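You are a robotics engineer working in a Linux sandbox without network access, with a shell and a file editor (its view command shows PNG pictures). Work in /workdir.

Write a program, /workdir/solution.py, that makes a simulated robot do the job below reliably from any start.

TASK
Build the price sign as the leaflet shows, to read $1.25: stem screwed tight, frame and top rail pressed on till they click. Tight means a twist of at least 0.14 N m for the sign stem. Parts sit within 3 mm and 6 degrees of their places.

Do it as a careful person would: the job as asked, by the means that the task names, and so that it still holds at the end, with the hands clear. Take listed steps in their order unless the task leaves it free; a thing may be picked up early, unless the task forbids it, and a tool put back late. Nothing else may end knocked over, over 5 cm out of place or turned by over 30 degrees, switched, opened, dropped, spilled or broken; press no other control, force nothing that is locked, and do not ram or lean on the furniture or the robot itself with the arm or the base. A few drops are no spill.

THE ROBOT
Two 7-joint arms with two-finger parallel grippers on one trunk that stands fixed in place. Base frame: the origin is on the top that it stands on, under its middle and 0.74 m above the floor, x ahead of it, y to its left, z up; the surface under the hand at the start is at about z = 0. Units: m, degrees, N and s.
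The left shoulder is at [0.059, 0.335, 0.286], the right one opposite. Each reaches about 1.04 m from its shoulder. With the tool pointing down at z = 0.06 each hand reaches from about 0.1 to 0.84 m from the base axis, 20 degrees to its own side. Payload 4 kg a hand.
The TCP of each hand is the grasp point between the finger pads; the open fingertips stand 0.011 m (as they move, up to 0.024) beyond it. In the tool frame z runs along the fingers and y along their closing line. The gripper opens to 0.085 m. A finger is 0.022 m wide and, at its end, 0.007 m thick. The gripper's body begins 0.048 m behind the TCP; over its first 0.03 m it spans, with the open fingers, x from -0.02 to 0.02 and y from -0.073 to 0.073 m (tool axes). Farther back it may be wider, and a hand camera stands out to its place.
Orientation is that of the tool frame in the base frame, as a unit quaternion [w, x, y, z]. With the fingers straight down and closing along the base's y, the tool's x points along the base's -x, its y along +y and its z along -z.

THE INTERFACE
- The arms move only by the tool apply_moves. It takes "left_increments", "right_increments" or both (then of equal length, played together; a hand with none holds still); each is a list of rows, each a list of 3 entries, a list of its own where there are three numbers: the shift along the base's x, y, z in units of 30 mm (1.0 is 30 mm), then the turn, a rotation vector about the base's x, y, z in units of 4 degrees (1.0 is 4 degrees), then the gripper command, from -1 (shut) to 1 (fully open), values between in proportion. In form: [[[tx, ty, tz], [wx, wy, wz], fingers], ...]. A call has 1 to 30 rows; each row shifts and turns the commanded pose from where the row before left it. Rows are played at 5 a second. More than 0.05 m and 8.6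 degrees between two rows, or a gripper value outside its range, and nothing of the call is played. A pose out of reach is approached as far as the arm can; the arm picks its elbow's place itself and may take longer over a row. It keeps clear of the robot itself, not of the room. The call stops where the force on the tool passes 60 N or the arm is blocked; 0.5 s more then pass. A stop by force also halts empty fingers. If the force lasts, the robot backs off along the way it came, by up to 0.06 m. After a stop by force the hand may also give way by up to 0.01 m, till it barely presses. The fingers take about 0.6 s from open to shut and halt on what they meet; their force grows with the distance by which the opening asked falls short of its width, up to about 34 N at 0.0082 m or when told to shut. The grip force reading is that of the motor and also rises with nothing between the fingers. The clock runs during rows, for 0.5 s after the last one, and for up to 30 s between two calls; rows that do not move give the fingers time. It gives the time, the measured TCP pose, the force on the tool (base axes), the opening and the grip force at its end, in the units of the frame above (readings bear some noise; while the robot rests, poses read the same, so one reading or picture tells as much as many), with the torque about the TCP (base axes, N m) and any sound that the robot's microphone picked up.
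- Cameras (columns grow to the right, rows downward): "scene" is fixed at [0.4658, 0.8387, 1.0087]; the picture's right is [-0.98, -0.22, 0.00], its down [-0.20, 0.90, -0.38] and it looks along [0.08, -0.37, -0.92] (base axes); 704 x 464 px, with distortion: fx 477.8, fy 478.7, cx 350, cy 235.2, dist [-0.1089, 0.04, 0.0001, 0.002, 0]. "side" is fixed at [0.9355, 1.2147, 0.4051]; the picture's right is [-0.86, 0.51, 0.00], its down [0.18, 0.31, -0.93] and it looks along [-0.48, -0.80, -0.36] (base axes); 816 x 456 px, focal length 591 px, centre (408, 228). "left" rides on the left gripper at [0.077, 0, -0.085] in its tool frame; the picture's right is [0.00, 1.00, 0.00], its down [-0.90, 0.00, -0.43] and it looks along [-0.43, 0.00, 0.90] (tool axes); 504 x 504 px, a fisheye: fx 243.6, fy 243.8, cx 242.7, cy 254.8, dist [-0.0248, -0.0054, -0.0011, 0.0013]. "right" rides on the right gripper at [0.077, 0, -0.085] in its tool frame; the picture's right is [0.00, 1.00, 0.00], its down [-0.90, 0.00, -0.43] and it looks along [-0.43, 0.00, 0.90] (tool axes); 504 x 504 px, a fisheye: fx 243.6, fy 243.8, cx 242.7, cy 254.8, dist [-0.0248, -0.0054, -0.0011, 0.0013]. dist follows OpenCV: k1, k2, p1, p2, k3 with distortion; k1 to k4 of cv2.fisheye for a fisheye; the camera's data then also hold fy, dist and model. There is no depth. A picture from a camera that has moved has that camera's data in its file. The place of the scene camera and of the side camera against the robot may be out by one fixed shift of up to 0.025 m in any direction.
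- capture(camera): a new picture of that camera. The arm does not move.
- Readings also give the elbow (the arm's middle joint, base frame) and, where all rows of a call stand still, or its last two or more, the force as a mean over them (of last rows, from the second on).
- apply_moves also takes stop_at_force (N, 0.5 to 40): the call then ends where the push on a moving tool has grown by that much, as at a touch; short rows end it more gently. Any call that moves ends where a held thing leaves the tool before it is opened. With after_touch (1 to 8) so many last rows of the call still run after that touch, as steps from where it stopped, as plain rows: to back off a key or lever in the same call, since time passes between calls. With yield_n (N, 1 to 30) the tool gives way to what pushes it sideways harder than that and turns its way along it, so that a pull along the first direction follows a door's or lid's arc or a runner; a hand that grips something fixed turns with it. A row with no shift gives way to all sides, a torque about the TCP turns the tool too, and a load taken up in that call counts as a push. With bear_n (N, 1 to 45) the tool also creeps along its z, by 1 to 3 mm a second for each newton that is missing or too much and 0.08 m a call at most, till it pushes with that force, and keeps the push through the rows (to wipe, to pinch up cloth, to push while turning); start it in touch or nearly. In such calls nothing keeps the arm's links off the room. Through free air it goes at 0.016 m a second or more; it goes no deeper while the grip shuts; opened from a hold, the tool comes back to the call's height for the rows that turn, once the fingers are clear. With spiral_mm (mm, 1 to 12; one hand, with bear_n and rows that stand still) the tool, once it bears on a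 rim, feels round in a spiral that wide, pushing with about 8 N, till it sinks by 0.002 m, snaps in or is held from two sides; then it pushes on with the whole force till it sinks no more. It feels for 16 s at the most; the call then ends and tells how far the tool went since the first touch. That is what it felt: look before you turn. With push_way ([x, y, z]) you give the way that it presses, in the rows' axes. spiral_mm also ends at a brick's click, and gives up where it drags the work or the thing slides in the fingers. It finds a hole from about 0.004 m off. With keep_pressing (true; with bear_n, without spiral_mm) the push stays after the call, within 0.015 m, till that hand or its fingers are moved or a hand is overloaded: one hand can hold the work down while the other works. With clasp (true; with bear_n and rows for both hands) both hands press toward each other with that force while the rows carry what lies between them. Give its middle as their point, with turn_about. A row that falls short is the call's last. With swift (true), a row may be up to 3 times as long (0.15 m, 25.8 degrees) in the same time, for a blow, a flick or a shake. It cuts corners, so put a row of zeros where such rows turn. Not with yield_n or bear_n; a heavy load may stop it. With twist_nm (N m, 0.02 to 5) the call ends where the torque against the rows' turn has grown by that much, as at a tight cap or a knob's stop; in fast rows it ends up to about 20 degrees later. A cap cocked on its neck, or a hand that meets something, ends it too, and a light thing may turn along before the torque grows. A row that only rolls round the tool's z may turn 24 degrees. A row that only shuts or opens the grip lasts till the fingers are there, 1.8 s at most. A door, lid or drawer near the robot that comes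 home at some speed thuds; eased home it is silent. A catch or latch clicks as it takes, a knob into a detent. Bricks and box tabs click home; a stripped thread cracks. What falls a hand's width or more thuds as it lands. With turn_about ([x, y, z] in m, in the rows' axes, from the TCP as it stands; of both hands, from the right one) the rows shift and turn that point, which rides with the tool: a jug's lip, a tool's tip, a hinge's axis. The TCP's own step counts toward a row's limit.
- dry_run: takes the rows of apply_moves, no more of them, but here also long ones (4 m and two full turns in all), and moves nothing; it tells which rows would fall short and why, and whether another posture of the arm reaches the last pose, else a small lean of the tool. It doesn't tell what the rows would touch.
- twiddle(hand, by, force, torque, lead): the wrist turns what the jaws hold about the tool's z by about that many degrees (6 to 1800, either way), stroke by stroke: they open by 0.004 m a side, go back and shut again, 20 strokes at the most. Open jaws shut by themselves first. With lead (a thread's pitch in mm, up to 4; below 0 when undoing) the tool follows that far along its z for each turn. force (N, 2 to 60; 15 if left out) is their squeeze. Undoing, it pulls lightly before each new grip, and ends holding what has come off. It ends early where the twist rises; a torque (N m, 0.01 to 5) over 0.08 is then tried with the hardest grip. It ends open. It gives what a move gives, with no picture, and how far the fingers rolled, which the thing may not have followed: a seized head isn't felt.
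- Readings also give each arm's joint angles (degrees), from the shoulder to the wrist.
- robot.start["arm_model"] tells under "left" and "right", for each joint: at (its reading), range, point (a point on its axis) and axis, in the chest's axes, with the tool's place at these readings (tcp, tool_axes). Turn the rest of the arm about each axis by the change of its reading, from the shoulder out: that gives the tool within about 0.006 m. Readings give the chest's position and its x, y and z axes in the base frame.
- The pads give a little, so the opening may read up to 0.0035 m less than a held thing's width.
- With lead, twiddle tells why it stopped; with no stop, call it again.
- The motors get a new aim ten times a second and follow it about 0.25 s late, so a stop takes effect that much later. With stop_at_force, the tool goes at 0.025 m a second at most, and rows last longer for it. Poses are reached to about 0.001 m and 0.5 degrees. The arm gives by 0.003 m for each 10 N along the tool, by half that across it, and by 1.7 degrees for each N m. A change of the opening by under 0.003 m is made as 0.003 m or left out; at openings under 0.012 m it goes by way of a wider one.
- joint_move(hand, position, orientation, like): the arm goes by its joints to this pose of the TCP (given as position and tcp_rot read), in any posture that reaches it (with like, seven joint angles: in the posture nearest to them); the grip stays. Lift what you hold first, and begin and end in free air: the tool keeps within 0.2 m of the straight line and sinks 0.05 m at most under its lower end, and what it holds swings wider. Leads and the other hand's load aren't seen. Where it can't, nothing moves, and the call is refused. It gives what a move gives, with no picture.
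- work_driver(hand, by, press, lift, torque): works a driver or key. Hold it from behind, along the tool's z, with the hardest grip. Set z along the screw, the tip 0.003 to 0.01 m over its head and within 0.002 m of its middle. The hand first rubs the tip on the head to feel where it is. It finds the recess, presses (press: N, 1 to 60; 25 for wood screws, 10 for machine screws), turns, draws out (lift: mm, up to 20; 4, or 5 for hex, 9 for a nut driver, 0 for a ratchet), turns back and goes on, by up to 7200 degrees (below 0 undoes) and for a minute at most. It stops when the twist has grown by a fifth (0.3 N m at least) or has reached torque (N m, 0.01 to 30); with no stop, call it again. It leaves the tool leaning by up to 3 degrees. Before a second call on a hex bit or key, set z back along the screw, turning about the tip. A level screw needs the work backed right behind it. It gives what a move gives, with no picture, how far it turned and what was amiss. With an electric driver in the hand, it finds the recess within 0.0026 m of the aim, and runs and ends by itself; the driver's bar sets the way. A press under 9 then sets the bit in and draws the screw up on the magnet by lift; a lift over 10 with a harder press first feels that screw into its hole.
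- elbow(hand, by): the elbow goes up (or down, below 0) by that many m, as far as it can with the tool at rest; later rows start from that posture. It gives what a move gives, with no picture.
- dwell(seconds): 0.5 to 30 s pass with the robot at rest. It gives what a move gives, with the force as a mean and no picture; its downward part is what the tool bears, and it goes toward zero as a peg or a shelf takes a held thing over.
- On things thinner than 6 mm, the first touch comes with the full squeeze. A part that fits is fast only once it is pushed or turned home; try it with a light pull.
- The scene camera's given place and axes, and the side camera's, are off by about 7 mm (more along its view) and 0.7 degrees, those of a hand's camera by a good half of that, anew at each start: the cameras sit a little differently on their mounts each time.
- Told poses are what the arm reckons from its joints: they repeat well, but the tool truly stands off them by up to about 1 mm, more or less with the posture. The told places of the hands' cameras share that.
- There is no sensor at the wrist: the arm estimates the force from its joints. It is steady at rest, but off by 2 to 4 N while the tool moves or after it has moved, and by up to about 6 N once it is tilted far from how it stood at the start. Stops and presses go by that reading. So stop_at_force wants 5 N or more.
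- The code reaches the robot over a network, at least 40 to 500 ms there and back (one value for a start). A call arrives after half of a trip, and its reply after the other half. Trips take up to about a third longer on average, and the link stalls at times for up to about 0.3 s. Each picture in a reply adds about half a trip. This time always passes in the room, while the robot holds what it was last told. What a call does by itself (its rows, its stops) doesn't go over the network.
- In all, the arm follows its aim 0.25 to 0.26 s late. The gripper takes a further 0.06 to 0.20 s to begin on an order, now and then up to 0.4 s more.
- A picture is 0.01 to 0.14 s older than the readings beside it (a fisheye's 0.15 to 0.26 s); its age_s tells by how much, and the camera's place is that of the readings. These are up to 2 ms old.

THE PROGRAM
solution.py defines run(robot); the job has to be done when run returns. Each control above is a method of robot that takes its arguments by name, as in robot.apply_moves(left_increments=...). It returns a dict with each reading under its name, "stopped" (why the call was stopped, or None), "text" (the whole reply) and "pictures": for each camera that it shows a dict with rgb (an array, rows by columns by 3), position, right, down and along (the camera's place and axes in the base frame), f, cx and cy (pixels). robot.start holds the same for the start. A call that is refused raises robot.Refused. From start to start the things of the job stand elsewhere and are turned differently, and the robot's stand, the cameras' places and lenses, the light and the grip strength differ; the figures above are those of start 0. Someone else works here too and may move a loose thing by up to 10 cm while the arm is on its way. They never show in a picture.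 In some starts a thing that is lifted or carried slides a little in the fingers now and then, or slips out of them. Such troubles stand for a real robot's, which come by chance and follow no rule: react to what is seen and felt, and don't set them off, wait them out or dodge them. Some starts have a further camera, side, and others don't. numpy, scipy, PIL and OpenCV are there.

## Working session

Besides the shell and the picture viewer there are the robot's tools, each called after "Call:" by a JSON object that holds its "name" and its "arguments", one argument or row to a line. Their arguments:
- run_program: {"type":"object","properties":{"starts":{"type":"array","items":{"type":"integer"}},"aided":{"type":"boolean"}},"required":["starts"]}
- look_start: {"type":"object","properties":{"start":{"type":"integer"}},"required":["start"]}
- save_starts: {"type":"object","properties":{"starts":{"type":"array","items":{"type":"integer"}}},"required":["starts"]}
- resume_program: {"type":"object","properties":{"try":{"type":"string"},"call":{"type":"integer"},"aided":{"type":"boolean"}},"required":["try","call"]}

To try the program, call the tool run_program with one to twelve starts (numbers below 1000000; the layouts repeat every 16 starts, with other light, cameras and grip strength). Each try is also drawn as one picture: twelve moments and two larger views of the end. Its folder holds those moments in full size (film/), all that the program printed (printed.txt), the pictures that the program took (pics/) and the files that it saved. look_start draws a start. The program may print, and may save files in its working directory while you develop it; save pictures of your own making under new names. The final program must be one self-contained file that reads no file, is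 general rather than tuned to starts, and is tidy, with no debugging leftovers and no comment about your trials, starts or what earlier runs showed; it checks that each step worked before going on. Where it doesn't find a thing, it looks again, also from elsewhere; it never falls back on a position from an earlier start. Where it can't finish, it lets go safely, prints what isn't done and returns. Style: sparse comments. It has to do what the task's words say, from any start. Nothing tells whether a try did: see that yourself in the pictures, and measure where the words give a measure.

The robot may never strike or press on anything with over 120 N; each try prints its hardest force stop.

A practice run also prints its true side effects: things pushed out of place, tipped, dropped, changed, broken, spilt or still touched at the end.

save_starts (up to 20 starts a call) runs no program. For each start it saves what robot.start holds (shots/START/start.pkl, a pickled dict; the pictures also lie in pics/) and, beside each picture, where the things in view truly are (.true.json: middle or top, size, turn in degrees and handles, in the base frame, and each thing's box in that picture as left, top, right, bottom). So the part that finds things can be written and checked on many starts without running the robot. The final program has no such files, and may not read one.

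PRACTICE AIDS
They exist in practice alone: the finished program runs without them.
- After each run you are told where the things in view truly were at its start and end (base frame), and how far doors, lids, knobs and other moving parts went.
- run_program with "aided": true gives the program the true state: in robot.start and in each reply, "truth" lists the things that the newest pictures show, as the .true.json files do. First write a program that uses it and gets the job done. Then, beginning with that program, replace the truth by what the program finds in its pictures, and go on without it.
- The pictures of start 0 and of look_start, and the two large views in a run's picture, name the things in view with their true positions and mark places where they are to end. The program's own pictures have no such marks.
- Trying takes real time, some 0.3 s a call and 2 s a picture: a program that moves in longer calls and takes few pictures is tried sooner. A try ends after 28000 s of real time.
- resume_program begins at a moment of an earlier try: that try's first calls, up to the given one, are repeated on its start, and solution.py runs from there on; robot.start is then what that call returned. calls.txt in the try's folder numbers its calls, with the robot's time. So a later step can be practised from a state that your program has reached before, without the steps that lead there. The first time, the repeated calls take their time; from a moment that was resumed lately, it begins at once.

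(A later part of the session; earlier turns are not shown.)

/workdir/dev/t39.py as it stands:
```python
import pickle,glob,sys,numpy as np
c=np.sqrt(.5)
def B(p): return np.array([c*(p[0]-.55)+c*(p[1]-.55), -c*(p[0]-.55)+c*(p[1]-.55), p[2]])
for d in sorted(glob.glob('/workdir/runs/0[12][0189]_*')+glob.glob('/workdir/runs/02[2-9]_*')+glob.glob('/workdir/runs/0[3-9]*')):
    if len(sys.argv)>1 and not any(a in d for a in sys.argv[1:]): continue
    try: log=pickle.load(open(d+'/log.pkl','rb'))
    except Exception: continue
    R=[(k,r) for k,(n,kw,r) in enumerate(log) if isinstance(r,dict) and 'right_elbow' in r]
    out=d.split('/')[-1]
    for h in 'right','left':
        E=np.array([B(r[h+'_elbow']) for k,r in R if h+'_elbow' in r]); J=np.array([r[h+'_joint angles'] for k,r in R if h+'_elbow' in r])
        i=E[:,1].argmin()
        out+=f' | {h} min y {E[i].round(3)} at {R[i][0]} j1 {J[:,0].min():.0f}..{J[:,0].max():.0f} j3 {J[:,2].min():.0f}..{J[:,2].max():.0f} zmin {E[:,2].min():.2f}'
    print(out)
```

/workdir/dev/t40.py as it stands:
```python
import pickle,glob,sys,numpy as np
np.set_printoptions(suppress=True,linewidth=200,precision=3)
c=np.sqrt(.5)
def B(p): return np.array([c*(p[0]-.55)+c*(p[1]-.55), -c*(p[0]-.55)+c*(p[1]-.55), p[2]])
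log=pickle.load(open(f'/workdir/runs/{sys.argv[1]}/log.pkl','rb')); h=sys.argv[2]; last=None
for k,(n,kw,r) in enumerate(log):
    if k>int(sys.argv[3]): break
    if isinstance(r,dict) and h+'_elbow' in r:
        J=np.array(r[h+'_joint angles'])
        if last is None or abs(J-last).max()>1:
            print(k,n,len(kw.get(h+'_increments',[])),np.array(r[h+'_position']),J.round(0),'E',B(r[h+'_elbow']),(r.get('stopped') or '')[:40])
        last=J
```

Call:
{"name": "run_program", "arguments": {
  "starts": [11,27,16,17,20,21,22,23,25,26,28,29],
  "aided": true
}}

```text
start 11: the program ran to its end; ended at 860 s after 375 calls; force stops 0; side effects: none; picture: runs/023_start11/film.png
truly, at the start (base frame, m): sign foot middle [0.607, 0.432, 0.016], turned -158.0 degrees; sale flash middle [0.78, 0.625, 0.044], turned -131.0 degrees; dollar tile middle [0.366, 0.355, 0.038], turned -141.0 degrees; numeral one tile middle [0.466, 0.346, 0.038], turned -141.0 degrees; numeral two tile middle [0.41, 0.3, 0.038], turned -141.0 degrees; numeral five tile middle [0.378, 0.455, 0.038], turned -141.0 degrees; sign stem middle [0.488, 0.597, 0.012], turned -109.0 degrees; sign frame middle [0.81, 0.545, 0.059], turned -131.0 degrees; top rail middle [0.66, 0.73, 0.008], turned -173.0 degrees; numeral seven tile middle [0.422, 0.4, 0.038], turned -141.0 degrees; numeral nine tile middle [0.322, 0.409, 0.038], turned -141.0 degrees; numeral block middle [0.394, 0.377, 0.01], turned -141.0 degrees; orange t-shirt middle [0.089, 0.135, 0.035], its own corners (two of the hem, then the upper outer ends) [[0.007, 0.193, 0.002], [0.052, 0.114, 0.001], [0.088, 0.036, 0.001], [0.12, 0.222, 0.001]], the middle of its top edge [0.185, 0.094, 0.01], 22%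 lying open; fitting block middle [0.78, 0.571, 0.01], turned -131.0 degrees
truly, at the end (base frame, m): sign foot middle [0.603, 0.434, 0.016], turned -157.0 degrees; sale flash middle [0.603, 0.434, 0.22], turned -135.0 degrees; dollar tile middle [0.65, 0.482, 0.136], turned -135.0 degrees; numeral one tile middle [0.618, 0.45, 0.136], turned -135.0 degrees; numeral two tile middle [0.588, 0.418, 0.136], turned -135.0 degrees; numeral five tile middle [0.555, 0.385, 0.136], turned -135.0 degrees; sign stem middle [0.603, 0.434, 0.056], turned 128.0 degrees; sign frame middle [0.603, 0.434, 0.129], turned -135.0 degrees; top rail middle [0.603, 0.434, 0.185], turned 45.0 degrees; numeral nine tile middle [0.322, 0.409, 0.038], turned -141.0 degrees; numeral seven tile middle [0.422, 0.4, 0.038], turned -141.0 degrees; numeral block middle [0.394, 0.377, 0.01], turned -141.0 degrees; orange t-shirt middle [0.089, 0.135, 0.035], its own corners (two of the hem, then the upper outer ends) [[0.007, 0.193, 0.002], [0.052, 0.114, 0.001], [0.088, 0.036, 0.001], [0.12, 0.222, 0.001]], the middle of its top edge [0.185, 0.094, 0.01], 22% lying open
Trouble: something is in the way of the fingers at the rail
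Trouble: the rail is not where it was seen
The sign is built.
REAL 1133 s, CPU 95 s, SIM 860 s

start 27: the program ran to its end; ended at 876 s after 349 calls; force stops 0; side effects: none; picture: runs/023_start27/film.png
truly, at the start (base frame, m): sign foot middle [0.607, 0.432, 0.016], turned -158.0 degrees; sale flash middle [0.78, 0.625, 0.044], turned -131.0 degrees; dollar tile middle [0.366, 0.355, 0.038], turned -141.0 degrees; numeral one tile middle [0.466, 0.346, 0.038], turned -141.0 degrees; numeral two tile middle [0.41, 0.3, 0.038], turned -141.0 degrees; numeral five tile middle [0.378, 0.455, 0.038], turned -141.0 degrees; sign stem middle [0.488, 0.597, 0.012], turned -109.0 degrees; sign frame middle [0.81, 0.545, 0.059], turned -131.0 degrees; top rail middle [0.66, 0.73, 0.008], turned -173.0 degrees; numeral seven tile middle [0.422, 0.4, 0.038], turned -141.0 degrees; numeral nine tile middle [0.322, 0.409, 0.038], turned -141.0 degrees; numeral block middle [0.394, 0.377, 0.01], turned -141.0 degrees; orange t-shirt middle [0.089, 0.135, 0.035], its own corners (two of the hem, then the upper outer ends) [[0.007, 0.193, 0.002], [0.052, 0.114, 0.001], [0.088, 0.036, 0.001], [0.12, 0.222, 0.001]], the middle of its top edge [0.185, 0.094, 0.01], 22% lying open
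truly, at the end (base frame, m): sign foot middle [0.607, 0.432, 0.016], turned -158.0 degrees; sale flash middle [0.608, 0.432, 0.22], turned -135.0 degrees; dollar tile middle [0.655, 0.479, 0.136], turned -135.0 degrees; numeral one tile middle [0.623, 0.447, 0.136], turned -135.0 degrees; numeral two tile middle [0.591, 0.416, 0.136], turned -135.0 degrees; numeral five tile middle [0.559, 0.384, 0.136], turned -136.0 degrees; sign stem middle [0.607, 0.432, 0.056], turned 124.0 degrees; sign frame middle [0.607, 0.432, 0.129], turned -135.0 degrees; top rail middle [0.607, 0.432, 0.185], turned 45.0 degrees; numeral nine tile middle [0.322, 0.41, 0.038], turned -141.0 degrees; numeral seven tile middle [0.422, 0.4, 0.038], turned -141.0 degrees; numeral block middle [0.394, 0.378, 0.01], turned -141.0 degrees; orange t-shirt middle [0.089, 0.135, 0.035], its own corners (two of the hem, then the upper outer ends) [[0.007, 0.193, 0.002], [0.052, 0.114, 0.001], [0.088, 0.036, 0.001], [0.12, 0.222, 0.001]], the middle of its top edge [0.185, 0.094, 0.01], 22% lying open
The sign is built.
REAL 1164 s, CPU 91 s, SIM 875 s

start 16: the program ran to its end; ended at 921 s after 339 calls; force stops 0; side effects: none; picture: runs/023_start16/film.png
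truly, at the start (base frame, m): sign foot middle [0.603, 0.432, 0.016], turned 150.0 degrees; sale flash middle [0.745, 0.639, 0.044], turned -129.0 degrees; dollar tile middle [0.444, 0.249, 0.038], turned -137.0 degrees; numeral one tile middle [0.544, 0.247, 0.038], turned -137.0 degrees; numeral two tile middle [0.492, 0.198, 0.038], turned -137.0 degrees; numeral five tile middle [0.449, 0.349, 0.038], turned -137.0 degrees; sign stem middle [0.471, 0.576, 0.012], turned 78.0 degrees; sign frame middle [0.778, 0.56, 0.059], turned -129.0 degrees; top rail middle [0.633, 0.716, 0.008], turned -96.0 degrees; numeral seven tile middle [0.497, 0.298, 0.038], turned -137.0 degrees; fitting block middle [0.747, 0.586, 0.01], turned -129.0 degrees; numeral nine tile middle [0.396, 0.3, 0.038], turned -137.0 degrees; numeral block middle [0.47, 0.273, 0.01], turned -137.0 degrees; orange t-shirt middle [0.089, 0.135, 0.035], its own corners (two of the hem, then the upper outer ends) [[0.007, 0.193, 0.002], [0.052, 0.114, 0.001], [0.088, 0.036, 0.001], [0.12, 0.222, 0.001]], the middle of its top edge [0.185, 0.094, 0.01], 22% lying open; leaflet middle [0.821, 0.353, 0.133], turned -133.0 degrees
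truly, at the end (base frame, m): sign foot middle [0.604, 0.432, 0.016], turned 146.0 degrees; sale flash middle [0.604, 0.433, 0.22], turned -135.0 degrees; dollar tile middle [0.651, 0.48, 0.136], turned -135.0 degrees; numeral one tile middle [0.619, 0.448, 0.136], turned -135.0 degrees; numeral two tile middle [0.588, 0.417, 0.136], turned -135.0 degrees; numeral five tile middle [0.555, 0.385, 0.136], turned -135.0 degrees; sign stem middle [0.604, 0.432, 0.056], turned 107.0 degrees; sign frame middle [0.604, 0.432, 0.129], turned -135.0 degrees; top rail middle [0.604, 0.432, 0.185], turned 45.0 degrees; orange t-shirt middle [0.089, 0.135, 0.035], its own corners (two of the hem, then the upper outer ends) [[0.007, 0.193, 0.002], [0.052, 0.114, 0.001], [0.088, 0.036, 0.001], [0.12, 0.222, 0.001]], the middle of its top edge [0.185, 0.094, 0.01], 22% lying open; numeral nine tile middle [0.396, 0.3, 0.038], turned -137.0 degrees; numeral seven tile middle [0.497, 0.298, 0.038], turned -137.0 degrees; numeral block middle [0.47, 0.273, 0.01], turned -137.0 degrees
Trouble: the stem is not tight
The sign is built.
REAL 1149 s, CPU 81 s, SIM 921 s

start 17: the program ran to its end; ended at 1468 s after 542 calls; force stops 0; side effects: none; picture: runs/023_start17/film.png
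truly, at the start (base frame, m): sign foot middle [0.619, 0.431, 0.016], turned -151.0 degrees; sale flash middle [0.791, 0.645, 0.044], turned -145.0 degrees; dollar tile middle [0.399, 0.307, 0.038], turned -143.0 degrees; numeral one tile middle [0.498, 0.294, 0.038], turned -143.0 degrees; numeral two tile middle [0.441, 0.251, 0.038], turned -143.0 degrees; numeral five tile middle [0.414, 0.406, 0.038], turned -143.0 degrees; sign stem middle [0.696, 0.687, 0.012], turned 74.0 degrees; sign frame middle [0.802, 0.561, 0.059], turned -145.0 degrees; top rail middle [0.586, 0.705, 0.008], turned 25.0 degrees; numeral nine tile middle [0.357, 0.363, 0.038], turned -143.0 degrees; numeral seven tile middle [0.456, 0.35, 0.038], turned -143.0 degrees; numeral block middle [0.428, 0.328, 0.01], turned -143.0 degrees; orange t-shirt middle [0.089, 0.135, 0.035], its own corners (two of the hem, then the upper outer ends) [[0.007, 0.193, 0.002], [0.052, 0.114, 0.001], [0.088, 0.036, 0.001], [0.12, 0.222, 0.001]], the middle of its top edge [0.184, 0.094, 0.01], 22% lying open
truly, at the end (base frame, m): sign foot middle [0.619, 0.432, 0.016], turned -151.0 degrees; sale flash middle [0.62, 0.432, 0.22], turned -135.0 degrees; dollar tile middle [0.667, 0.479, 0.136], turned -135.0 degrees; numeral one tile middle [0.635, 0.448, 0.136], turned -135.0 degrees; numeral two tile middle [0.603, 0.416, 0.136], turned -135.0 degrees; numeral five tile middle [0.572, 0.383, 0.136], turned -135.0 degrees; sign stem middle [0.619, 0.432, 0.056], turned 105.0 degrees; sign frame middle [0.619, 0.432, 0.129], turned -135.0 degrees; top rail middle [0.619, 0.432, 0.185], turned 45.0 degrees; numeral nine tile middle [0.357, 0.363, 0.038], turned -143.0 degrees; numeral seven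 tile middle [0.457, 0.35, 0.038], turned -143.0 degrees; orange t-shirt middle [0.089, 0.135, 0.035], its own corners (two of the hem, then the upper outer ends) [[0.007, 0.193, 0.002], [0.052, 0.114, 0.001], [0.088, 0.036, 0.001], [0.12, 0.222, 0.001]], the middle of its top edge [0.184, 0.094, 0.01], 22% lying open; numeral block middle [0.428, 0.328, 0.01], turned -143.0 degrees
Trouble: no grip on the rail will set it in
The sign is built.
REAL 1721 s, CPU 152 s, SIM 1468 s

start 20: the program ran to its end; ended at 1024 s after 413 calls; force stops 0; side effects: none; picture: runs/023_start20/film.png
truly, at the start (base frame, m): sign foot middle [0.494, 0.513, 0.016], turned -47.0 degrees; sale flash middle [0.785, 0.638, 0.044], turned -139.0 degrees; dollar tile middle [0.445, 0.284, 0.038], turned -143.0 degrees; numeral one tile middle [0.544, 0.271, 0.038], turned -143.0 degrees; numeral two tile middle [0.486, 0.228, 0.038], turned -143.0 degrees; numeral five tile middle [0.46, 0.383, 0.038], turned -143.0 degrees; sign stem middle [0.664, 0.458, 0.012], turned -80.0 degrees; sign frame middle [0.804, 0.555, 0.059], turned -139.0 degrees; top rail middle [0.635, 0.679, 0.008], turned -92.0 degrees; numeral nine tile middle [0.403, 0.34, 0.038], turned -143.0 degrees; numeral seven tile middle [0.502, 0.327, 0.038], turned -143.0 degrees; orange t-shirt middle [0.089, 0.135, 0.035], its own corners (two of the hem, then the upper outer ends) [[0.007, 0.193, 0.002], [0.052, 0.114, 0.001], [0.088, 0.036, 0.001], [0.12, 0.222, 0.001]], the middle of its top edge [0.184, 0.094, 0.01], 22% lying open; numeral block middle [0.473, 0.305, 0.01], turned -143.0 degrees; leaflet middle [0.708, 0.225, 0.133], turned -133.0 degrees
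truly, at the end (base frame, m): sign foot middle [0.494, 0.513, 0.016], turned -47.0 degrees; sale flash middle [0.494, 0.513, 0.22], turned -135.0 degrees; dollar tile middle [0.541, 0.56, 0.136], turned -135.0 degrees; numeral one tile middle [0.51, 0.529, 0.136], turned -135.0 degrees; numeral two tile middle [0.478, 0.497, 0.136], turned -135.0 degrees; numeral five tile middle [0.447, 0.464, 0.136], turned -135.0 degrees; sign stem middle [0.494, 0.513, 0.056], turned 122.0 degrees; sign frame middle [0.494, 0.513, 0.129], turned -135.0 degrees; top rail middle [0.494, 0.513, 0.185], turned 45.0 degrees; numeral nine tile middle [0.403, 0.339, 0.038], turned -143.0 degrees; orange t-shirt middle [0.089, 0.135, 0.035], its own corners (two of the hem, then the upper outer ends) [[0.007, 0.193, 0.002], [0.052, 0.114, 0.001], [0.088, 0.036, 0.001], [0.12, 0.222, 0.001]], the middle of its top edge [0.184, 0.094, 0.01], 22% lying open; numeral seven tile middle [0.503, 0.327, 0.038], turned -143.0 degrees; numeral block middle [0.474, 0.305, 0.01], turned -143.0 degrees
Trouble: the rail slipped out of the fingers
Trouble: the fingers missed the rail
The sign is built.
REAL 1337 s, CPU 134 s, SIM 1024 s

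start 21: the program ran to its end; ended at 854 s after 357 calls; force stops 0; side effects: none; picture: runs/023_start21/film.png
truly, at the start (base frame, m): sign foot middle [0.59, 0.445, 0.016], turned -64.0 degrees; sale flash middle [0.78, 0.645, 0.044], turned -159.0 degrees; dollar tile middle [0.364, 0.362, 0.038], turned -150.0 degrees; numeral one tile middle [0.461, 0.337, 0.038], turned -150.0 degrees; numeral two tile middle [0.398, 0.301, 0.038], turned -150.0 degrees; numeral five tile middle [0.391, 0.459, 0.038], turned -150.0 degrees; sign stem middle [0.505, 0.266, 0.012], turned -112.0 degrees; sign frame middle [0.769, 0.561, 0.059], turned -159.0 degrees; top rail middle [0.567, 0.65, 0.008], turned -107.0 degrees; numeral seven tile middle [0.426, 0.398, 0.038], turned -150.0 degrees; numeral nine tile middle [0.329, 0.423, 0.038], turned -150.0 degrees; numeral block middle [0.395, 0.38, 0.01], turned -150.0 degrees; orange t-shirt middle [0.089, 0.135, 0.035], its own corners (two of the hem, then the upper outer ends) [[0.007, 0.193, 0.002], [0.052, 0.114, 0.001], [0.088, 0.036, 0.001], [0.12, 0.222, 0.001]], the middle of its top edge [0.185, 0.094, 0.01], 22% lying open
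truly, at the end (base frame, m): sign foot middle [0.59, 0.445, 0.016], turned -65.0 degrees; sale flash middle [0.589, 0.445, 0.22], turned -135.0 degrees; dollar tile middle [0.637, 0.493, 0.136], turned -135.0 degrees; numeral one tile middle [0.605, 0.461, 0.136], turned -135.0 degrees; numeral two tile middle [0.574, 0.429, 0.136], turned -135.0 degrees; numeral five tile middle [0.541, 0.397, 0.136], turned -135.0 degrees; sign stem middle [0.59, 0.445, 0.056], turned -103.0 degrees; sign frame middle [0.59, 0.445, 0.129], turned -135.0 degrees; top rail middle [0.59, 0.445, 0.185], turned 45.0 degrees; numeral nine tile middle [0.33, 0.421, 0.038], turned -150.0 degrees; numeral seven tile middle [0.427, 0.396, 0.038], turned -150.0 degrees; numeral block middle [0.396, 0.378, 0.01], turned -150.0 degrees; orange t-shirt middle [0.089, 0.135, 0.035], its own corners (two of the hem, then the upper outer ends) [[0.007, 0.193, 0.002], [0.052, 0.114, 0.001], [0.088, 0.036, 0.001], [0.12, 0.222, 0.001]], the middle of its top edge [0.185, 0.094, 0.01], 22% lying open
Trouble: the stem is not where it was seen
The sign is built.
REAL 1176 s, CPU 90 s, SIM 854 s

start 22: the program ran to its end; ended at 875 s after 361 calls; force stops 0; side effects: none; picture: runs/023_start22/film.png
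truly, at the start (base frame, m): sign foot middle [0.612, 0.441, 0.016], turned -47.0 degrees; sale flash middle [0.772, 0.636, 0.044], turned -154.0 degrees; dollar tile middle [0.363, 0.379, 0.038], turned -135.0 degrees; numeral one tile middle [0.463, 0.381, 0.038], turned -135.0 degrees; numeral two tile middle [0.413, 0.33, 0.038], turned -135.0 degrees; numeral five tile middle [0.364, 0.479, 0.038], turned -135.0 degrees; sign stem middle [0.508, 0.582, 0.012], turned -5.0 degrees; sign frame middle [0.769, 0.551, 0.059], turned -154.0 degrees; top rail middle [0.622, 0.726, 0.008], turned -122.0 degrees; numeral seven tile middle [0.414, 0.43, 0.038], turned -135.0 degrees; numeral nine tile middle [0.313, 0.428, 0.038], turned -135.0 degrees; numeral block middle [0.388, 0.405, 0.01], turned -135.0 degrees; orange t-shirt middle [0.089, 0.135, 0.035], its own corners (two of the hem, then the upper outer ends) [[0.007, 0.193, 0.002], [0.052, 0.114, 0.001], [0.088, 0.036, 0.001], [0.12, 0.222, 0.001]], the middle of its top edge [0.185, 0.094, 0.01], 22% lying open
truly, at the end (base frame, m): sign foot middle [0.612, 0.442, 0.016], turned -47.0 degrees; sale flash middle [0.612, 0.442, 0.22], turned -135.0 degrees; dollar tile middle [0.659, 0.489, 0.136], turned -135.0 degrees; numeral one tile middle [0.627, 0.458, 0.136], turned -135.0 degrees; numeral two tile middle [0.596, 0.426, 0.136], turned -135.0 degrees; numeral five tile middle [0.564, 0.393, 0.136], turned -135.0 degrees; sign stem middle [0.612, 0.442, 0.056], turned 106.0 degrees; sign frame middle [0.612, 0.442, 0.129], turned -135.0 degrees; top rail middle [0.612, 0.442, 0.185], turned 45.0 degrees; numeral seven tile middle [0.414, 0.43, 0.038], turned -135.0 degrees; numeral nine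 tile middle [0.313, 0.428, 0.038], turned -135.0 degrees; numeral block middle [0.388, 0.405, 0.01], turned -135.0 degrees; orange t-shirt middle [0.089, 0.135, 0.035], its own corners (two of the hem, then the upper outer ends) [[0.007, 0.193, 0.002], [0.052, 0.114, 0.001], [0.088, 0.036, 0.001], [0.12, 0.222, 0.001]], the middle of its top edge [0.185, 0.094, 0.01], 22% lying open
Trouble: the right arm was stopped on its way (stopped in row 8 (right hand): the arm was blocked (upper arm on something outside); the commanded pose is now the measured one)
Trouble: the right arm was stopped on its way (stopped in row 8 (right hand): the arm was blocked; the commanded pose is now the measured one)
The sign is built.
REAL 1167 s, CPU 92 s, SIM 875 s

start 23: the program ran to its end; ended at 824 s after 345 calls; force stops 0; side effects: none; picture: runs/023_start23/film.png
truly, at the start (base frame, m): sign foot middle [0.478, 0.561, 0.016], turned -74.0 degrees; sale flash middle [0.685, 0.57, 0.044], turned -123.0 degrees; dollar tile middle [0.394, 0.327, 0.038], turned -159.0 degrees; numeral one tile middle [0.486, 0.287, 0.038], turned -159.0 degrees; numeral two tile middle [0.419, 0.261, 0.038], turned -159.0 degrees; numeral five tile middle [0.436, 0.418, 0.038], turned -159.0 degrees; sign stem middle [0.627, 0.365, 0.012], turned 147.0 degrees; sign frame middle [0.727, 0.496, 0.059], turned -123.0 degrees; top rail middle [0.671, 0.729, 0.008], turned -165.0 degrees; numeral nine tile middle [0.369, 0.392, 0.038], turned -159.0 degrees; numeral seven tile middle [0.461, 0.352, 0.038], turned -159.0 degrees; numeral block middle [0.428, 0.34, 0.01], turned -159.0 degrees; orange t-shirt middle [0.089, 0.135, 0.035], its own corners (two of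 the hem, then the upper outer ends) [[0.007, 0.193, 0.002], [0.052, 0.114, 0.001], [0.088, 0.036, 0.001], [0.12, 0.222, 0.001]], the middle of its top edge [0.185, 0.094, 0.01], 22% lying open; fitting block middle [0.693, 0.517, 0.01], turned -123.0 degrees
truly, at the end (base frame, m): sign foot middle [0.478, 0.561, 0.016], turned -74.0 degrees; sale flash middle [0.478, 0.562, 0.22], turned -135.0 degrees; dollar tile middle [0.525, 0.609, 0.136], turned -135.0 degrees; numeral one tile middle [0.494, 0.578, 0.136], turned -134.0 degrees; numeral two tile middle [0.462, 0.546, 0.136], turned -135.0 degrees; numeral five tile middle [0.43, 0.514, 0.136], turned -135.0 degrees; sign stem middle [0.478, 0.561, 0.056], turned 129.0 degrees; sign frame middle [0.478, 0.561, 0.129], turned -135.0 degrees; top rail middle [0.478, 0.561, 0.185], turned 45.0 degrees; numeral nine tile middle [0.369, 0.392, 0.038], turned -159.0 degrees; numeral seven tile middle [0.461, 0.353, 0.038], turned -159.0 degrees; orange t-shirt middle [0.089, 0.135, 0.035], its own corners (two of the hem, then the upper outer ends) [[0.007, 0.193, 0.002], [0.052, 0.114, 0.001], [0.088, 0.036, 0.001], [0.12, 0.222, 0.001]], the middle of its top edge [0.185, 0.094, 0.01], 22% lying open; numeral block middle [0.428, 0.34, 0.01], turned -159.0 degrees; fitting block middle [0.692, 0.518, 0.01], turned -123.0 degrees
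The sign is built.
REAL 1091 s, CPU 82 s, SIM 824 s

start 25: the program ran to its end; ended at 727 s after 322 calls; force stops 0; side effects: none; picture: runs/023_start25/film.png
truly, at the start (base frame, m): sign foot middle [0.505, 0.572, 0.016], turned -149.0 degrees; sale flash middle [0.791, 0.641, 0.044], turned -128.0 degrees; dollar tile middle [0.395, 0.344, 0.038], turned -143.0 degrees; numeral one tile middle [0.495, 0.33, 0.038], turned -143.0 degrees; numeral two tile middle [0.437, 0.287, 0.038], turned -143.0 degrees; numeral five tile middle [0.411, 0.443, 0.038], turned -143.0 degrees; sign stem middle [0.594, 0.48, 0.012], turned -13.0 degrees; sign frame middle [0.825, 0.563, 0.059], turned -128.0 degrees; top rail middle [0.659, 0.693, 0.008], turned -166.0 degrees; numeral nine tile middle [0.353, 0.4, 0.038], turned -143.0 degrees; numeral seven tile middle [0.453, 0.387, 0.038], turned -143.0 degrees; numeral block middle [0.424, 0.365, 0.01], turned -143.0 degrees; orange t-shirt middle [0.089, 0.135, 0.035], its own corners (two of the hem, then the upper outer ends) [[0.007, 0.193, 0.002], [0.052, 0.114, 0.001], [0.088, 0.036, 0.001], [0.12, 0.222, 0.001]], the middle of its top edge [0.185, 0.094, 0.01], 22% lying open
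truly, at the end (base frame, m): sign foot middle [0.505, 0.573, 0.016], turned -149.0 degrees; sale flash middle [0.506, 0.573, 0.22], turned -135.0 degrees; dollar tile middle [0.553, 0.621, 0.136], turned -135.0 degrees; numeral one tile middle [0.521, 0.588, 0.136], turned -135.0 degrees; numeral two tile middle [0.49, 0.557, 0.136], turned -135.0 degrees; numeral five tile middle [0.458, 0.524, 0.136], turned -135.0 degrees; sign stem middle [0.505, 0.573, 0.056], turned 145.0 degrees; sign frame middle [0.505, 0.573, 0.129], turned -135.0 degrees; top rail middle [0.505, 0.573, 0.185], turned 45.0 degrees; numeral nine tile middle [0.353, 0.4, 0.038], turned -143.0 degrees; numeral seven tile middle [0.453, 0.387, 0.038], turned -143.0 degrees; numeral block middle [0.424, 0.365, 0.01], turned -143.0 degrees; orange t-shirt middle [0.089, 0.135, 0.035], its own corners (two of the hem, then the upper outer ends) [[0.007, 0.193, 0.002], [0.052, 0.114, 0.001], [0.088, 0.036, 0.001], [0.12, 0.222, 0.001]], the middle of its top edge [0.185, 0.094, 0.01], 22% lying open
The sign is built.
REAL 1011 s, CPU 82 s, SIM 727 s

start 26: the program ran to its end; ended at 835 s after 341 calls; force stops 0; side effects: none; picture: runs/023_start26/film.png
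truly, at the start (base frame, m): sign foot middle [0.493, 0.545, 0.016], turned 15.0 degrees; sale flash middle [0.74, 0.677, 0.044], turned -128.0 degrees; dollar tile middle [0.392, 0.316, 0.038], turned -140.0 degrees; numeral one tile middle [0.492, 0.308, 0.038], turned -140.0 degrees; numeral two tile middle [0.437, 0.262, 0.038], turned -140.0 degrees; numeral five tile middle [0.403, 0.416, 0.038], turned -140.0 degrees; sign stem middle [0.601, 0.41, 0.012], turned 90.0 degrees; sign frame middle [0.775, 0.599, 0.059], turned -128.0 degrees; top rail middle [0.633, 0.734, 0.008], turned -109.0 degrees; numeral seven tile middle [0.447, 0.362, 0.038], turned -140.0 degrees; numeral nine tile middle [0.347, 0.37, 0.038], turned -140.0 degrees; numeral block middle [0.42, 0.339, 0.01], turned -140.0 degrees; orange t-shirt middle [0.089, 0.135, 0.035], its own corners (two of the hem, then the upper outer ends) [[0.007, 0.193, 0.002], [0.052, 0.114, 0.001], [0.088, 0.036, 0.001], [0.12, 0.222, 0.001]], the middle of its top edge [0.185, 0.094, 0.01], 22% lying open; fitting block middle [0.743, 0.624, 0.01], turned -128.0 degrees
truly, at the end (base frame, m): sign foot middle [0.493, 0.545, 0.016], turned 15.0 degrees; sale flash middle [0.494, 0.545, 0.22], turned -136.0 degrees; dollar tile middle [0.541, 0.592, 0.136], turned -136.0 degrees; numeral one tile middle [0.51, 0.56, 0.136], turned -136.0 degrees; numeral two tile middle [0.478, 0.529, 0.136], turned -136.0 degrees; numeral five tile middle [0.446, 0.497, 0.136], turned -136.0 degrees; sign stem middle [0.493, 0.545, 0.056], turned 119.0 degrees; sign frame middle [0.493, 0.545, 0.129], turned -136.0 degrees; top rail middle [0.493, 0.545, 0.185], turned 45.0 degrees; numeral nine tile middle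 [0.347, 0.37, 0.038], turned -141.0 degrees; numeral seven tile middle [0.447, 0.362, 0.038], turned -141.0 degrees; orange t-shirt middle [0.089, 0.135, 0.035], its own corners (two of the hem, then the upper outer ends) [[0.007, 0.193, 0.002], [0.052, 0.114, 0.001], [0.088, 0.036, 0.001], [0.12, 0.222, 0.001]], the middle of its top edge [0.185, 0.094, 0.01], 22% lying open; numeral block middle [0.419, 0.339, 0.01], turned -141.0 degrees
The sign is built.
REAL 1108 s, CPU 81 s, SIM 835 s

start 28: the program ran to its end; ended at 764 s after 339 calls; force stops 0; side effects: none; picture: runs/023_start28/film.png
truly, at the start (base frame, m): sign foot middle [0.6, 0.432, 0.016], turned -123.0 degrees; sale flash middle [0.731, 0.657, 0.044], turned -118.0 degrees; dollar tile middle [0.406, 0.295, 0.038], turned -136.0 degrees; numeral one tile middle [0.506, 0.295, 0.038], turned -136.0 degrees; numeral two tile middle [0.454, 0.245, 0.038], turned -136.0 degrees; numeral five tile middle [0.409, 0.396, 0.038], turned -136.0 degrees; sign stem middle [0.559, 0.558, 0.012], turned 40.0 degrees; sign frame middle [0.779, 0.586, 0.059], turned -118.0 degrees; top rail middle [0.648, 0.734, 0.008], turned 25.0 degrees; numeral seven tile middle [0.458, 0.345, 0.038], turned -136.0 degrees; numeral nine tile middle [0.357, 0.346, 0.038], turned -136.0 degrees; numeral block middle [0.432, 0.32, 0.01], turned -136.0 degrees; fitting block middle [0.743, 0.605, 0.01], turned -118.0 degrees; orange t-shirt middle [0.089, 0.135, 0.035], its own corners (two of the hem, then the upper outer ends) [[0.007, 0.193, 0.002], [0.052, 0.114, 0.001], [0.088, 0.036, 0.001], [0.12, 0.222, 0.001]], the middle of its top edge [0.185, 0.094, 0.01], 22% lying open; leaflet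 middle [0.767, 0.328, 0.133], turned -134.0 degrees
truly, at the end (base frame, m): sign foot middle [0.6, 0.432, 0.016], turned -124.0 degrees; sale flash middle [0.6, 0.432, 0.22], turned -135.0 degrees; dollar tile middle [0.648, 0.48, 0.136], turned -135.0 degrees; numeral one tile middle [0.616, 0.448, 0.136], turned -135.0 degrees; numeral two tile middle [0.584, 0.417, 0.136], turned -135.0 degrees; numeral five tile middle [0.551, 0.384, 0.136], turned -135.0 degrees; sign stem middle [0.6, 0.432, 0.056], turned 111.0 degrees; sign frame middle [0.6, 0.432, 0.129], turned -135.0 degrees; top rail middle [0.6, 0.432, 0.185], turned 45.0 degrees; numeral nine tile middle [0.357, 0.346, 0.038], turned -136.0 degrees; numeral seven tile middle [0.457, 0.345, 0.038], turned -136.0 degrees; orange t-shirt middle [0.089, 0.135, 0.035], its own corners (two of the hem, then the upper outer ends) [[0.007, 0.193, 0.002], [0.052, 0.114, 0.001], [0.088, 0.036, 0.001], [0.12, 0.222, 0.001]], the middle of its top edge [0.185, 0.094, 0.01], 22% lying open; numeral block middle [0.431, 0.32, 0.01], turned -136.0 degrees
The sign is built.
REAL 1029 s, CPU 82 s, SIM 764 s

start 29: the program ran to its end; ended at 944 s after 405 calls; force stops 0; side effects: none; picture: runs/023_start29/film.png
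truly, at the start (base frame, m): sign foot middle [0.561, 0.463, 0.016], turned 50.0 degrees; sale flash middle [0.741, 0.632, 0.044], turned -128.0 degrees; dollar tile middle [0.434, 0.282, 0.038], turned -145.0 degrees; numeral one tile middle [0.533, 0.265, 0.038], turned -145.0 degrees; numeral two tile middle [0.473, 0.224, 0.038], turned -145.0 degrees; numeral five tile middle [0.453, 0.381, 0.038], turned -145.0 degrees; sign stem middle [0.528, 0.63, 0.012], turned -134.0 degrees; sign frame middle [0.776, 0.555, 0.059], turned -128.0 degrees; top rail middle [0.641, 0.747, 0.008], turned -159.0 degrees; numeral nine tile middle [0.394, 0.34, 0.038], turned -145.0 degrees; numeral seven tile middle [0.493, 0.323, 0.038], turned -145.0 degrees; numeral block middle [0.463, 0.302, 0.01], turned -145.0 degrees; fitting block middle [0.744, 0.579, 0.01], turned -128.0 degrees; orange t-shirt middle [0.089, 0.135, 0.035], its own corners (two of the hem, then the upper outer ends) [[0.007, 0.193, 0.002], [0.052, 0.114, 0.001], [0.088, 0.036, 0.001], [0.12, 0.222, 0.001]], the middle of its top edge [0.185, 0.094, 0.01], 22% lying open
truly, at the end (base frame, m): sign foot middle [0.561, 0.463, 0.016], turned 50.0 degrees; sale flash middle [0.561, 0.463, 0.22], turned -135.0 degrees; dollar tile middle [0.608, 0.511, 0.136], turned -135.0 degrees; numeral one tile middle [0.577, 0.479, 0.136], turned -135.0 degrees; numeral two tile middle [0.545, 0.447, 0.136], turned -135.0 degrees; numeral five tile middle [0.513, 0.416, 0.136], turned -135.0 degrees; sign stem middle [0.561, 0.463, 0.056], turned 115.0 degrees; sign frame middle [0.561, 0.463, 0.129], turned -135.0 degrees; top rail middle [0.561, 0.463, 0.185], turned 45.0 degrees; numeral nine tile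 middle [0.393, 0.34, 0.038], turned -146.0 degrees; orange t-shirt middle [0.089, 0.135, 0.035], its own corners (two of the hem, then the upper outer ends) [[0.007, 0.193, 0.002], [0.052, 0.114, 0.001], [0.088, 0.036, 0.001], [0.12, 0.222, 0.001]], the middle of its top edge [0.185, 0.094, 0.01], 22% lying open; numeral seven tile middle [0.492, 0.323, 0.038], turned -146.0 degrees; numeral block middle [0.463, 0.303, 0.01], turned -146.0 degrees
Trouble: the tile 1. slipped out of the fingers
Trouble: the tile 1. slipped out of the fingers
The sign is built.
REAL 1225 s, CPU 116 s, SIM 944 s
```

```bash
cd /workdir/dev; export OMP_NUM_THREADS=1; python t39.py 023; python t40.py 023_start22 right 400 | head -70
```

```text
023_start11 | right min y [-0.616 -0.299  0.515] at 165 j1 42..108 j3 0..31 zmin 0.35 | left min y [-0.268 -0.1    0.481] at 76 j1 -88..36 j3 -43..53 zmin 0.40
023_start16 | right min y [-0.658 -0.343  0.563] at 113 j1 34..99 j3 -17..40 zmin 0.42 | left min y [-0.248 -0.09   0.47 ] at 96 j1 -62..34 j3 -44..48 zmin 0.41
023_start17 | right min y [-0.623 -0.293  0.526] at 521 j1 43..124 j3 -1..63 zmin 0.33 | left min y [-0.215 -0.042  0.486] at 101 j1 -145..39 j3 -138..60 zmin 0.18
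023_start20 | right min y [-0.654 -0.322  0.56 ] at 383 j1 38..88 j3 -10..30 zmin 0.44 | left min y [-0.371 -0.182  0.432] at 27 j1 -80..31 j3 -47..59 zmin 0.43
023_start21 | right min y [-0.653 -0.306  0.562] at 251 j1 40..106 j3 -3..34 zmin 0.52 | left min y [-0.334 -0.117  0.517] at 75 j1 -76..140 j3 -58..101 zmin 0.47
023_start22 | right min y [-0.675 -0.382  0.568] at 84 j1 26..102 j3 -33..43 zmin 0.40 | left min y [-0.412 -0.054  0.616] at 107 j1 -58..39 j3 -42..50 zmin 0.42
023_start23 | right min y [-0.65  -0.327  0.556] at 322 j1 37..86 j3 -18..28 zmin 0.40 | left min y [-0.259 -0.086  0.488] at 78 j1 -85..16 j3 -48..49 zmin 0.44
023_start25 | right min y [-0.65  -0.305  0.559] at 301 j1 41..84 j3 -8..32 zmin 0.42 | left min y [-0.243 -0.092  0.459] at 76 j1 -85..18 j3 -43..46 zmin 0.41
023_start26 | right min y [-0.624 -0.366  0.511] at 85 j1 31..101 j3 -28..39 zmin 0.39 | left min y [-0.216 -0.049  0.48 ] at 79 j1 -80..22 j3 -50..40 zmin 0.40
023_start27 | right min y [-0.672 -0.376  0.566] at 129 j1 27..102 j3 -28..31 zmin 0.35 | left min y [-0.238 -0.095  0.446] at 75 j1 -101..35 j3 -46..50 zmin 0.40
023_start28 | right min y [-0.66  -0.322  0.568] at 83 j1 37..84 j3 -11..32 zmin 0.49 | left min y [-0.261 -0.09   0.486] at 74 j1 -88..34 j3 -72..48 zmin 0.22
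023_start29 | right min y [-0.605 -0.32   0.491] at 341 j1 38..103 j3 -16..44 zmin 0.44 | left min y [-0.259 -0.108  0.456] at 78 j1 -134..38 j3 -145..58 zmin 0.23
0 start 0 [0.372 0.058 0.341] [ 54.  26.   5.  67.  -2.  87. 131.] E [-0.787 -0.252  0.665] 
1 apply_moves 8 [0.349 0.028 0.328] [60. 21. 14. 78. -5. 82. 78.] E [-0.823 -0.242  0.679] 
2 apply_moves 8 [ 0.327 -0.003  0.316] [68. 16. 24. 87. -7. 78. 26.] E [-0.858 -0.234  0.69 ] 
3 apply_moves 8 [ 0.305 -0.034  0.303] [ 78.  12.  34.  96.  -7.  74. -29.] E [-0.889 -0.233  0.697] 
4 apply_moves 4 [ 0.299 -0.041  0.299] [ 79.  11.  35.  98.  -6.  74. -43.] E [-0.897 -0.235  0.698] 
30 apply_moves 8 [0.366 0.082 0.259] [ 90.  21.  31. 100.  17.  45. -27.] E [-0.857 -0.171  0.677] 
31 apply_moves 8 [0.433 0.204 0.22 ] [102.  47.  43.  94.  48.  29. -24.] E [-0.795 -0.019  0.571] 
32 apply_moves 8 [0.496 0.31  0.168] [ 96.  71.  43.  71.  62.  38. -17.] E [-0.715  0.032  0.419] 
33 apply_moves 3 [0.506 0.325 0.156] [ 94.  73.  42.  66.  60.  39. -15.] E [-0.699  0.024  0.404] 
34 elbow 0 [0.506 0.326 0.156] [ 83.  68.  16.  65.  84.  54. -21.] E [-0.657 -0.039  0.44 ] 
49 apply_moves 8 [0.442 0.22  0.215] [ 84.  45.  12.  91.  78.  48. -39.] E [-0.736 -0.093  0.585] 
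50 apply_moves 8 [0.376 0.098 0.256] [ 69.  22.   0.  99.  38.  48. -41.] E [-0.824 -0.217  0.676] 
51 apply_moves 8 [ 0.308 -0.025  0.296] [ 54.  11.   2.  97.   2.  69. -48.] E [-0.892 -0.269  0.699] 
52 apply_moves 3 [ 0.3   -0.04   0.301] [ 52.  10.   2.  96.  -0.  73. -50.] E [-0.894 -0.272  0.7  ] 
82 apply_moves 8 [0.403 0.139 0.252] [ 41.  25.  -6.  92. -21.  41. -22.] E [-0.792 -0.294  0.667] 
83 apply_moves 8 [0.478 0.295 0.219] [ 26.  48. -33.  82. -34.  15.  10.] E [-0.675 -0.381  0.569] stopped in row 8 (right hand): the arm w
85 apply_moves 8 [0.383 0.099 0.261] [ 44.  21.  -2.  93. -16.  48. -29.] E [-0.817 -0.282  0.678] 
86 apply_moves 8 [ 0.307 -0.045  0.294] [ 52.  11.   3.  97.   0.  73. -50.] E [-0.89  -0.271  0.699] 
89 apply_moves 8 [0.403 0.139 0.252] [ 41.  25.  -6.  92. -21.  42. -22.] E [-0.791 -0.294  0.666] 
90 apply_moves 8 [0.488 0.295 0.212] [ 27.  49. -32.  81. -38.  15.  13.] E [-0.671 -0.381  0.564] stopped in row 8 (right hand): the arm w
91 elbow 0 [0.489 0.293 0.211] [ 35.  46. -16.  82. -63.  22.  31.] E [-0.673 -0.335  0.58 ] 
92 apply_moves 8 [0.388 0.116 0.259] [ 56.  22.  14.  94. -28.  48. -19.] E [-0.809 -0.251  0.674] 
93 apply_moves 9 [ 0.299 -0.04   0.299] [ 67.  10.  20.  97.  -3.  73. -46.] E [-0.895 -0.252  0.699] 
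95 apply_moves 8 [0.403 0.139 0.25 ] [ 54.  25.  12.  93. -32.  45. -13.] E [-0.79  -0.254  0.666] 
96 apply_moves 8 [0.505 0.316 0.203] [ 31.  51. -23.  78. -68.  19.  41.] E [-0.653 -0.358  0.551] 
97 elbow 0 [0.504 0.317 0.202] [ 34.  50. -18.  79. -74.  22.  45.] E [-0.653 -0.341  0.556] 
112 elbow 0 [0.505 0.317 0.202] [ 39.  49.  -8.  79. -82.  27.  47.] E [-0.653 -0.312  0.562] 
113 apply_moves 8 [0.42  0.175 0.264] [ 50.  26.  11.  95. -52.  38.   8.] E [-0.783 -0.264  0.663] 
114 apply_moves 8 [ 0.313 -0.017  0.296] [ 70.  11.  25.  97.  -8.  69. -41.] E [-0.889 -0.245  0.698] 
115 apply_moves 3 [ 0.3  -0.04  0.3 ] [ 71.  10.  25.  97.  -5.  73. -45.] E [-0.896 -0.247  0.699] 
142 apply_moves 8 [0.43  0.123 0.272] [ 56.  26.  18.  86. -27.  52. -22.] E [-0.788 -0.246  0.664] 
143 apply_moves 8 [0.561 0.286 0.246] [ 42.  46.   1.  68. -50.  34.   5.] E [-0.666 -0.297  0.578] 
144 apply_moves 6 [0.595 0.33  0.2  ] [ 44.  57.   3.  54. -48.  36.   1.] E [-0.617 -0.291  0.517] 
158 apply_moves 8 [0.495 0.205 0.259] [ 48.  34.  10.  79. -39.  42.  -9.] E [-0.729 -0.268  0.632] 
159 apply_moves 8 [0.364 0.041 0.286] [ 64.  17.  23.  92. -15.  62. -33.] E [-0.846 -0.24   0.687] 
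160 apply_moves 6 [ 0.3  -0.04  0.3 ] [ 70.  10.  23.  97.  -4.  73. -45.] E [-0.897 -0.249  0.7  ] 
174 apply_moves 8 [0.435 0.129 0.266] [ 59.  30.  20.  78. -20.  59. -27.] E [-0.764 -0.23   0.651] 
175 apply_moves 8 [0.571 0.298 0.234] [ 50.  52.  10.  49. -29.  49. -16.] E [-0.637 -0.254  0.544] 
191 apply_moves 8 [0.434 0.129 0.267] [ 59.  29.  19.  79. -20.  58. -27.] E [-0.767 -0.231  0.653] 
192 apply_moves 8 [ 0.299 -0.04   0.299] [ 69.  10.  22.  98.  -4.  73. -46.] E [-0.897 -0.251  0.7  ] 
207 apply_moves 8 [0.453 0.113 0.286] [ 58.  29.  18.  74. -13.  63. -13.] E [-0.765 -0.235  0.652] 
208 apply_moves 8 [0.605 0.265 0.273] [ 49.  53.  11.  38. -16.  59.  12.] E [-0.634 -0.26   0.541] 
223 apply_moves 8 [0.452 0.113 0.286] [ 58.  29.  17.  75. -13.  62. -13.] E [-0.767 -0.237  0.653] 
224 apply_moves 8 [ 0.299 -0.04   0.299] [ 68.  10.  22.  97.  -4.  73. -46.] E [-0.897 -0.25   0.7  ] 
239 apply_moves 8 [0.458 0.11  0.287] [ 54.  31.  17.  71. -16.  67.  -6.] E [-0.753 -0.247  0.646] 
240 apply_moves 9 [0.596 0.239 0.275] [ 44.  54.   8.  34. -20.  69.  18.] E [-0.629 -0.287  0.535] 
254 apply_moves 8 [0.437 0.09  0.288] [ 55.  27.  16.  76. -14.  66. -11.] E [-0.776 -0.248  0.659] 
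255 apply_moves 9 [ 0.299 -0.04   0.299] [ 67.  10.  20.  97.  -4.  73. -46.] E [-0.897 -0.253  0.7  ] 
272 apply_moves 8 [0.406 0.126 0.326] [ 74.  23.  16.  80.  16.  59. -22.] E [-0.819 -0.198  0.671] 
273 apply_moves 8 [0.512 0.291 0.352] [78. 44. 19. 58. 40. 51.  5.] E [-0.719 -0.118  0.586] 
274 apply_moves 6 [0.565 0.374 0.365] [76. 60. 20. 34. 48. 54. 24.] E [-0.652 -0.092  0.493] 
309 apply_moves 8 [0.458 0.208 0.34 ] [ 77.  32.  16.  71.  30.  54. -10.] E [-0.773 -0.16   0.64 ] 
310 apply_moves 8 [0.352 0.042 0.314] [ 71.  16.  16.  89.   6.  66. -34.] E [-0.864 -0.231  0.691] 
311 apply_moves 6 [ 0.299 -0.04   0.301] [ 66.  10.  19.  97.  -3.  74. -47.] E [-0.896 -0.253  0.7  ] 
338 apply_moves 8 [0.462 0.112 0.302] [ 53.  28.  12.  74. -10.  62.  -9.] E [-0.773 -0.254  0.658] 
339 apply_moves 8 [0.624 0.263 0.305] [ 45.  51.   4.  39. -13.  56.  22.] E [-0.644 -0.283  0.552] 
340 apply_moves 3 [0.643 0.281 0.304] [ 44.  54.   3.  32. -12.  56.  25.] E [-0.626 -0.286  0.53 ] 
355 apply_moves 8 [0.481 0.13  0.303] [ 52.  30.  11.  72. -11.  59.  -5.] E [-0.761 -0.257  0.651] 
356 apply_moves 8 [ 0.319 -0.021  0.302] [ 63.  12.  16.  94.  -4.  72. -42.] E [-0.882 -0.254  0.697] 
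357 apply_moves 3 [ 0.299 -0.041  0.301] [ 64.  10.  16.  97.  -3.  73. -47.] E [-0.897 -0.257  0.7  ] 
```

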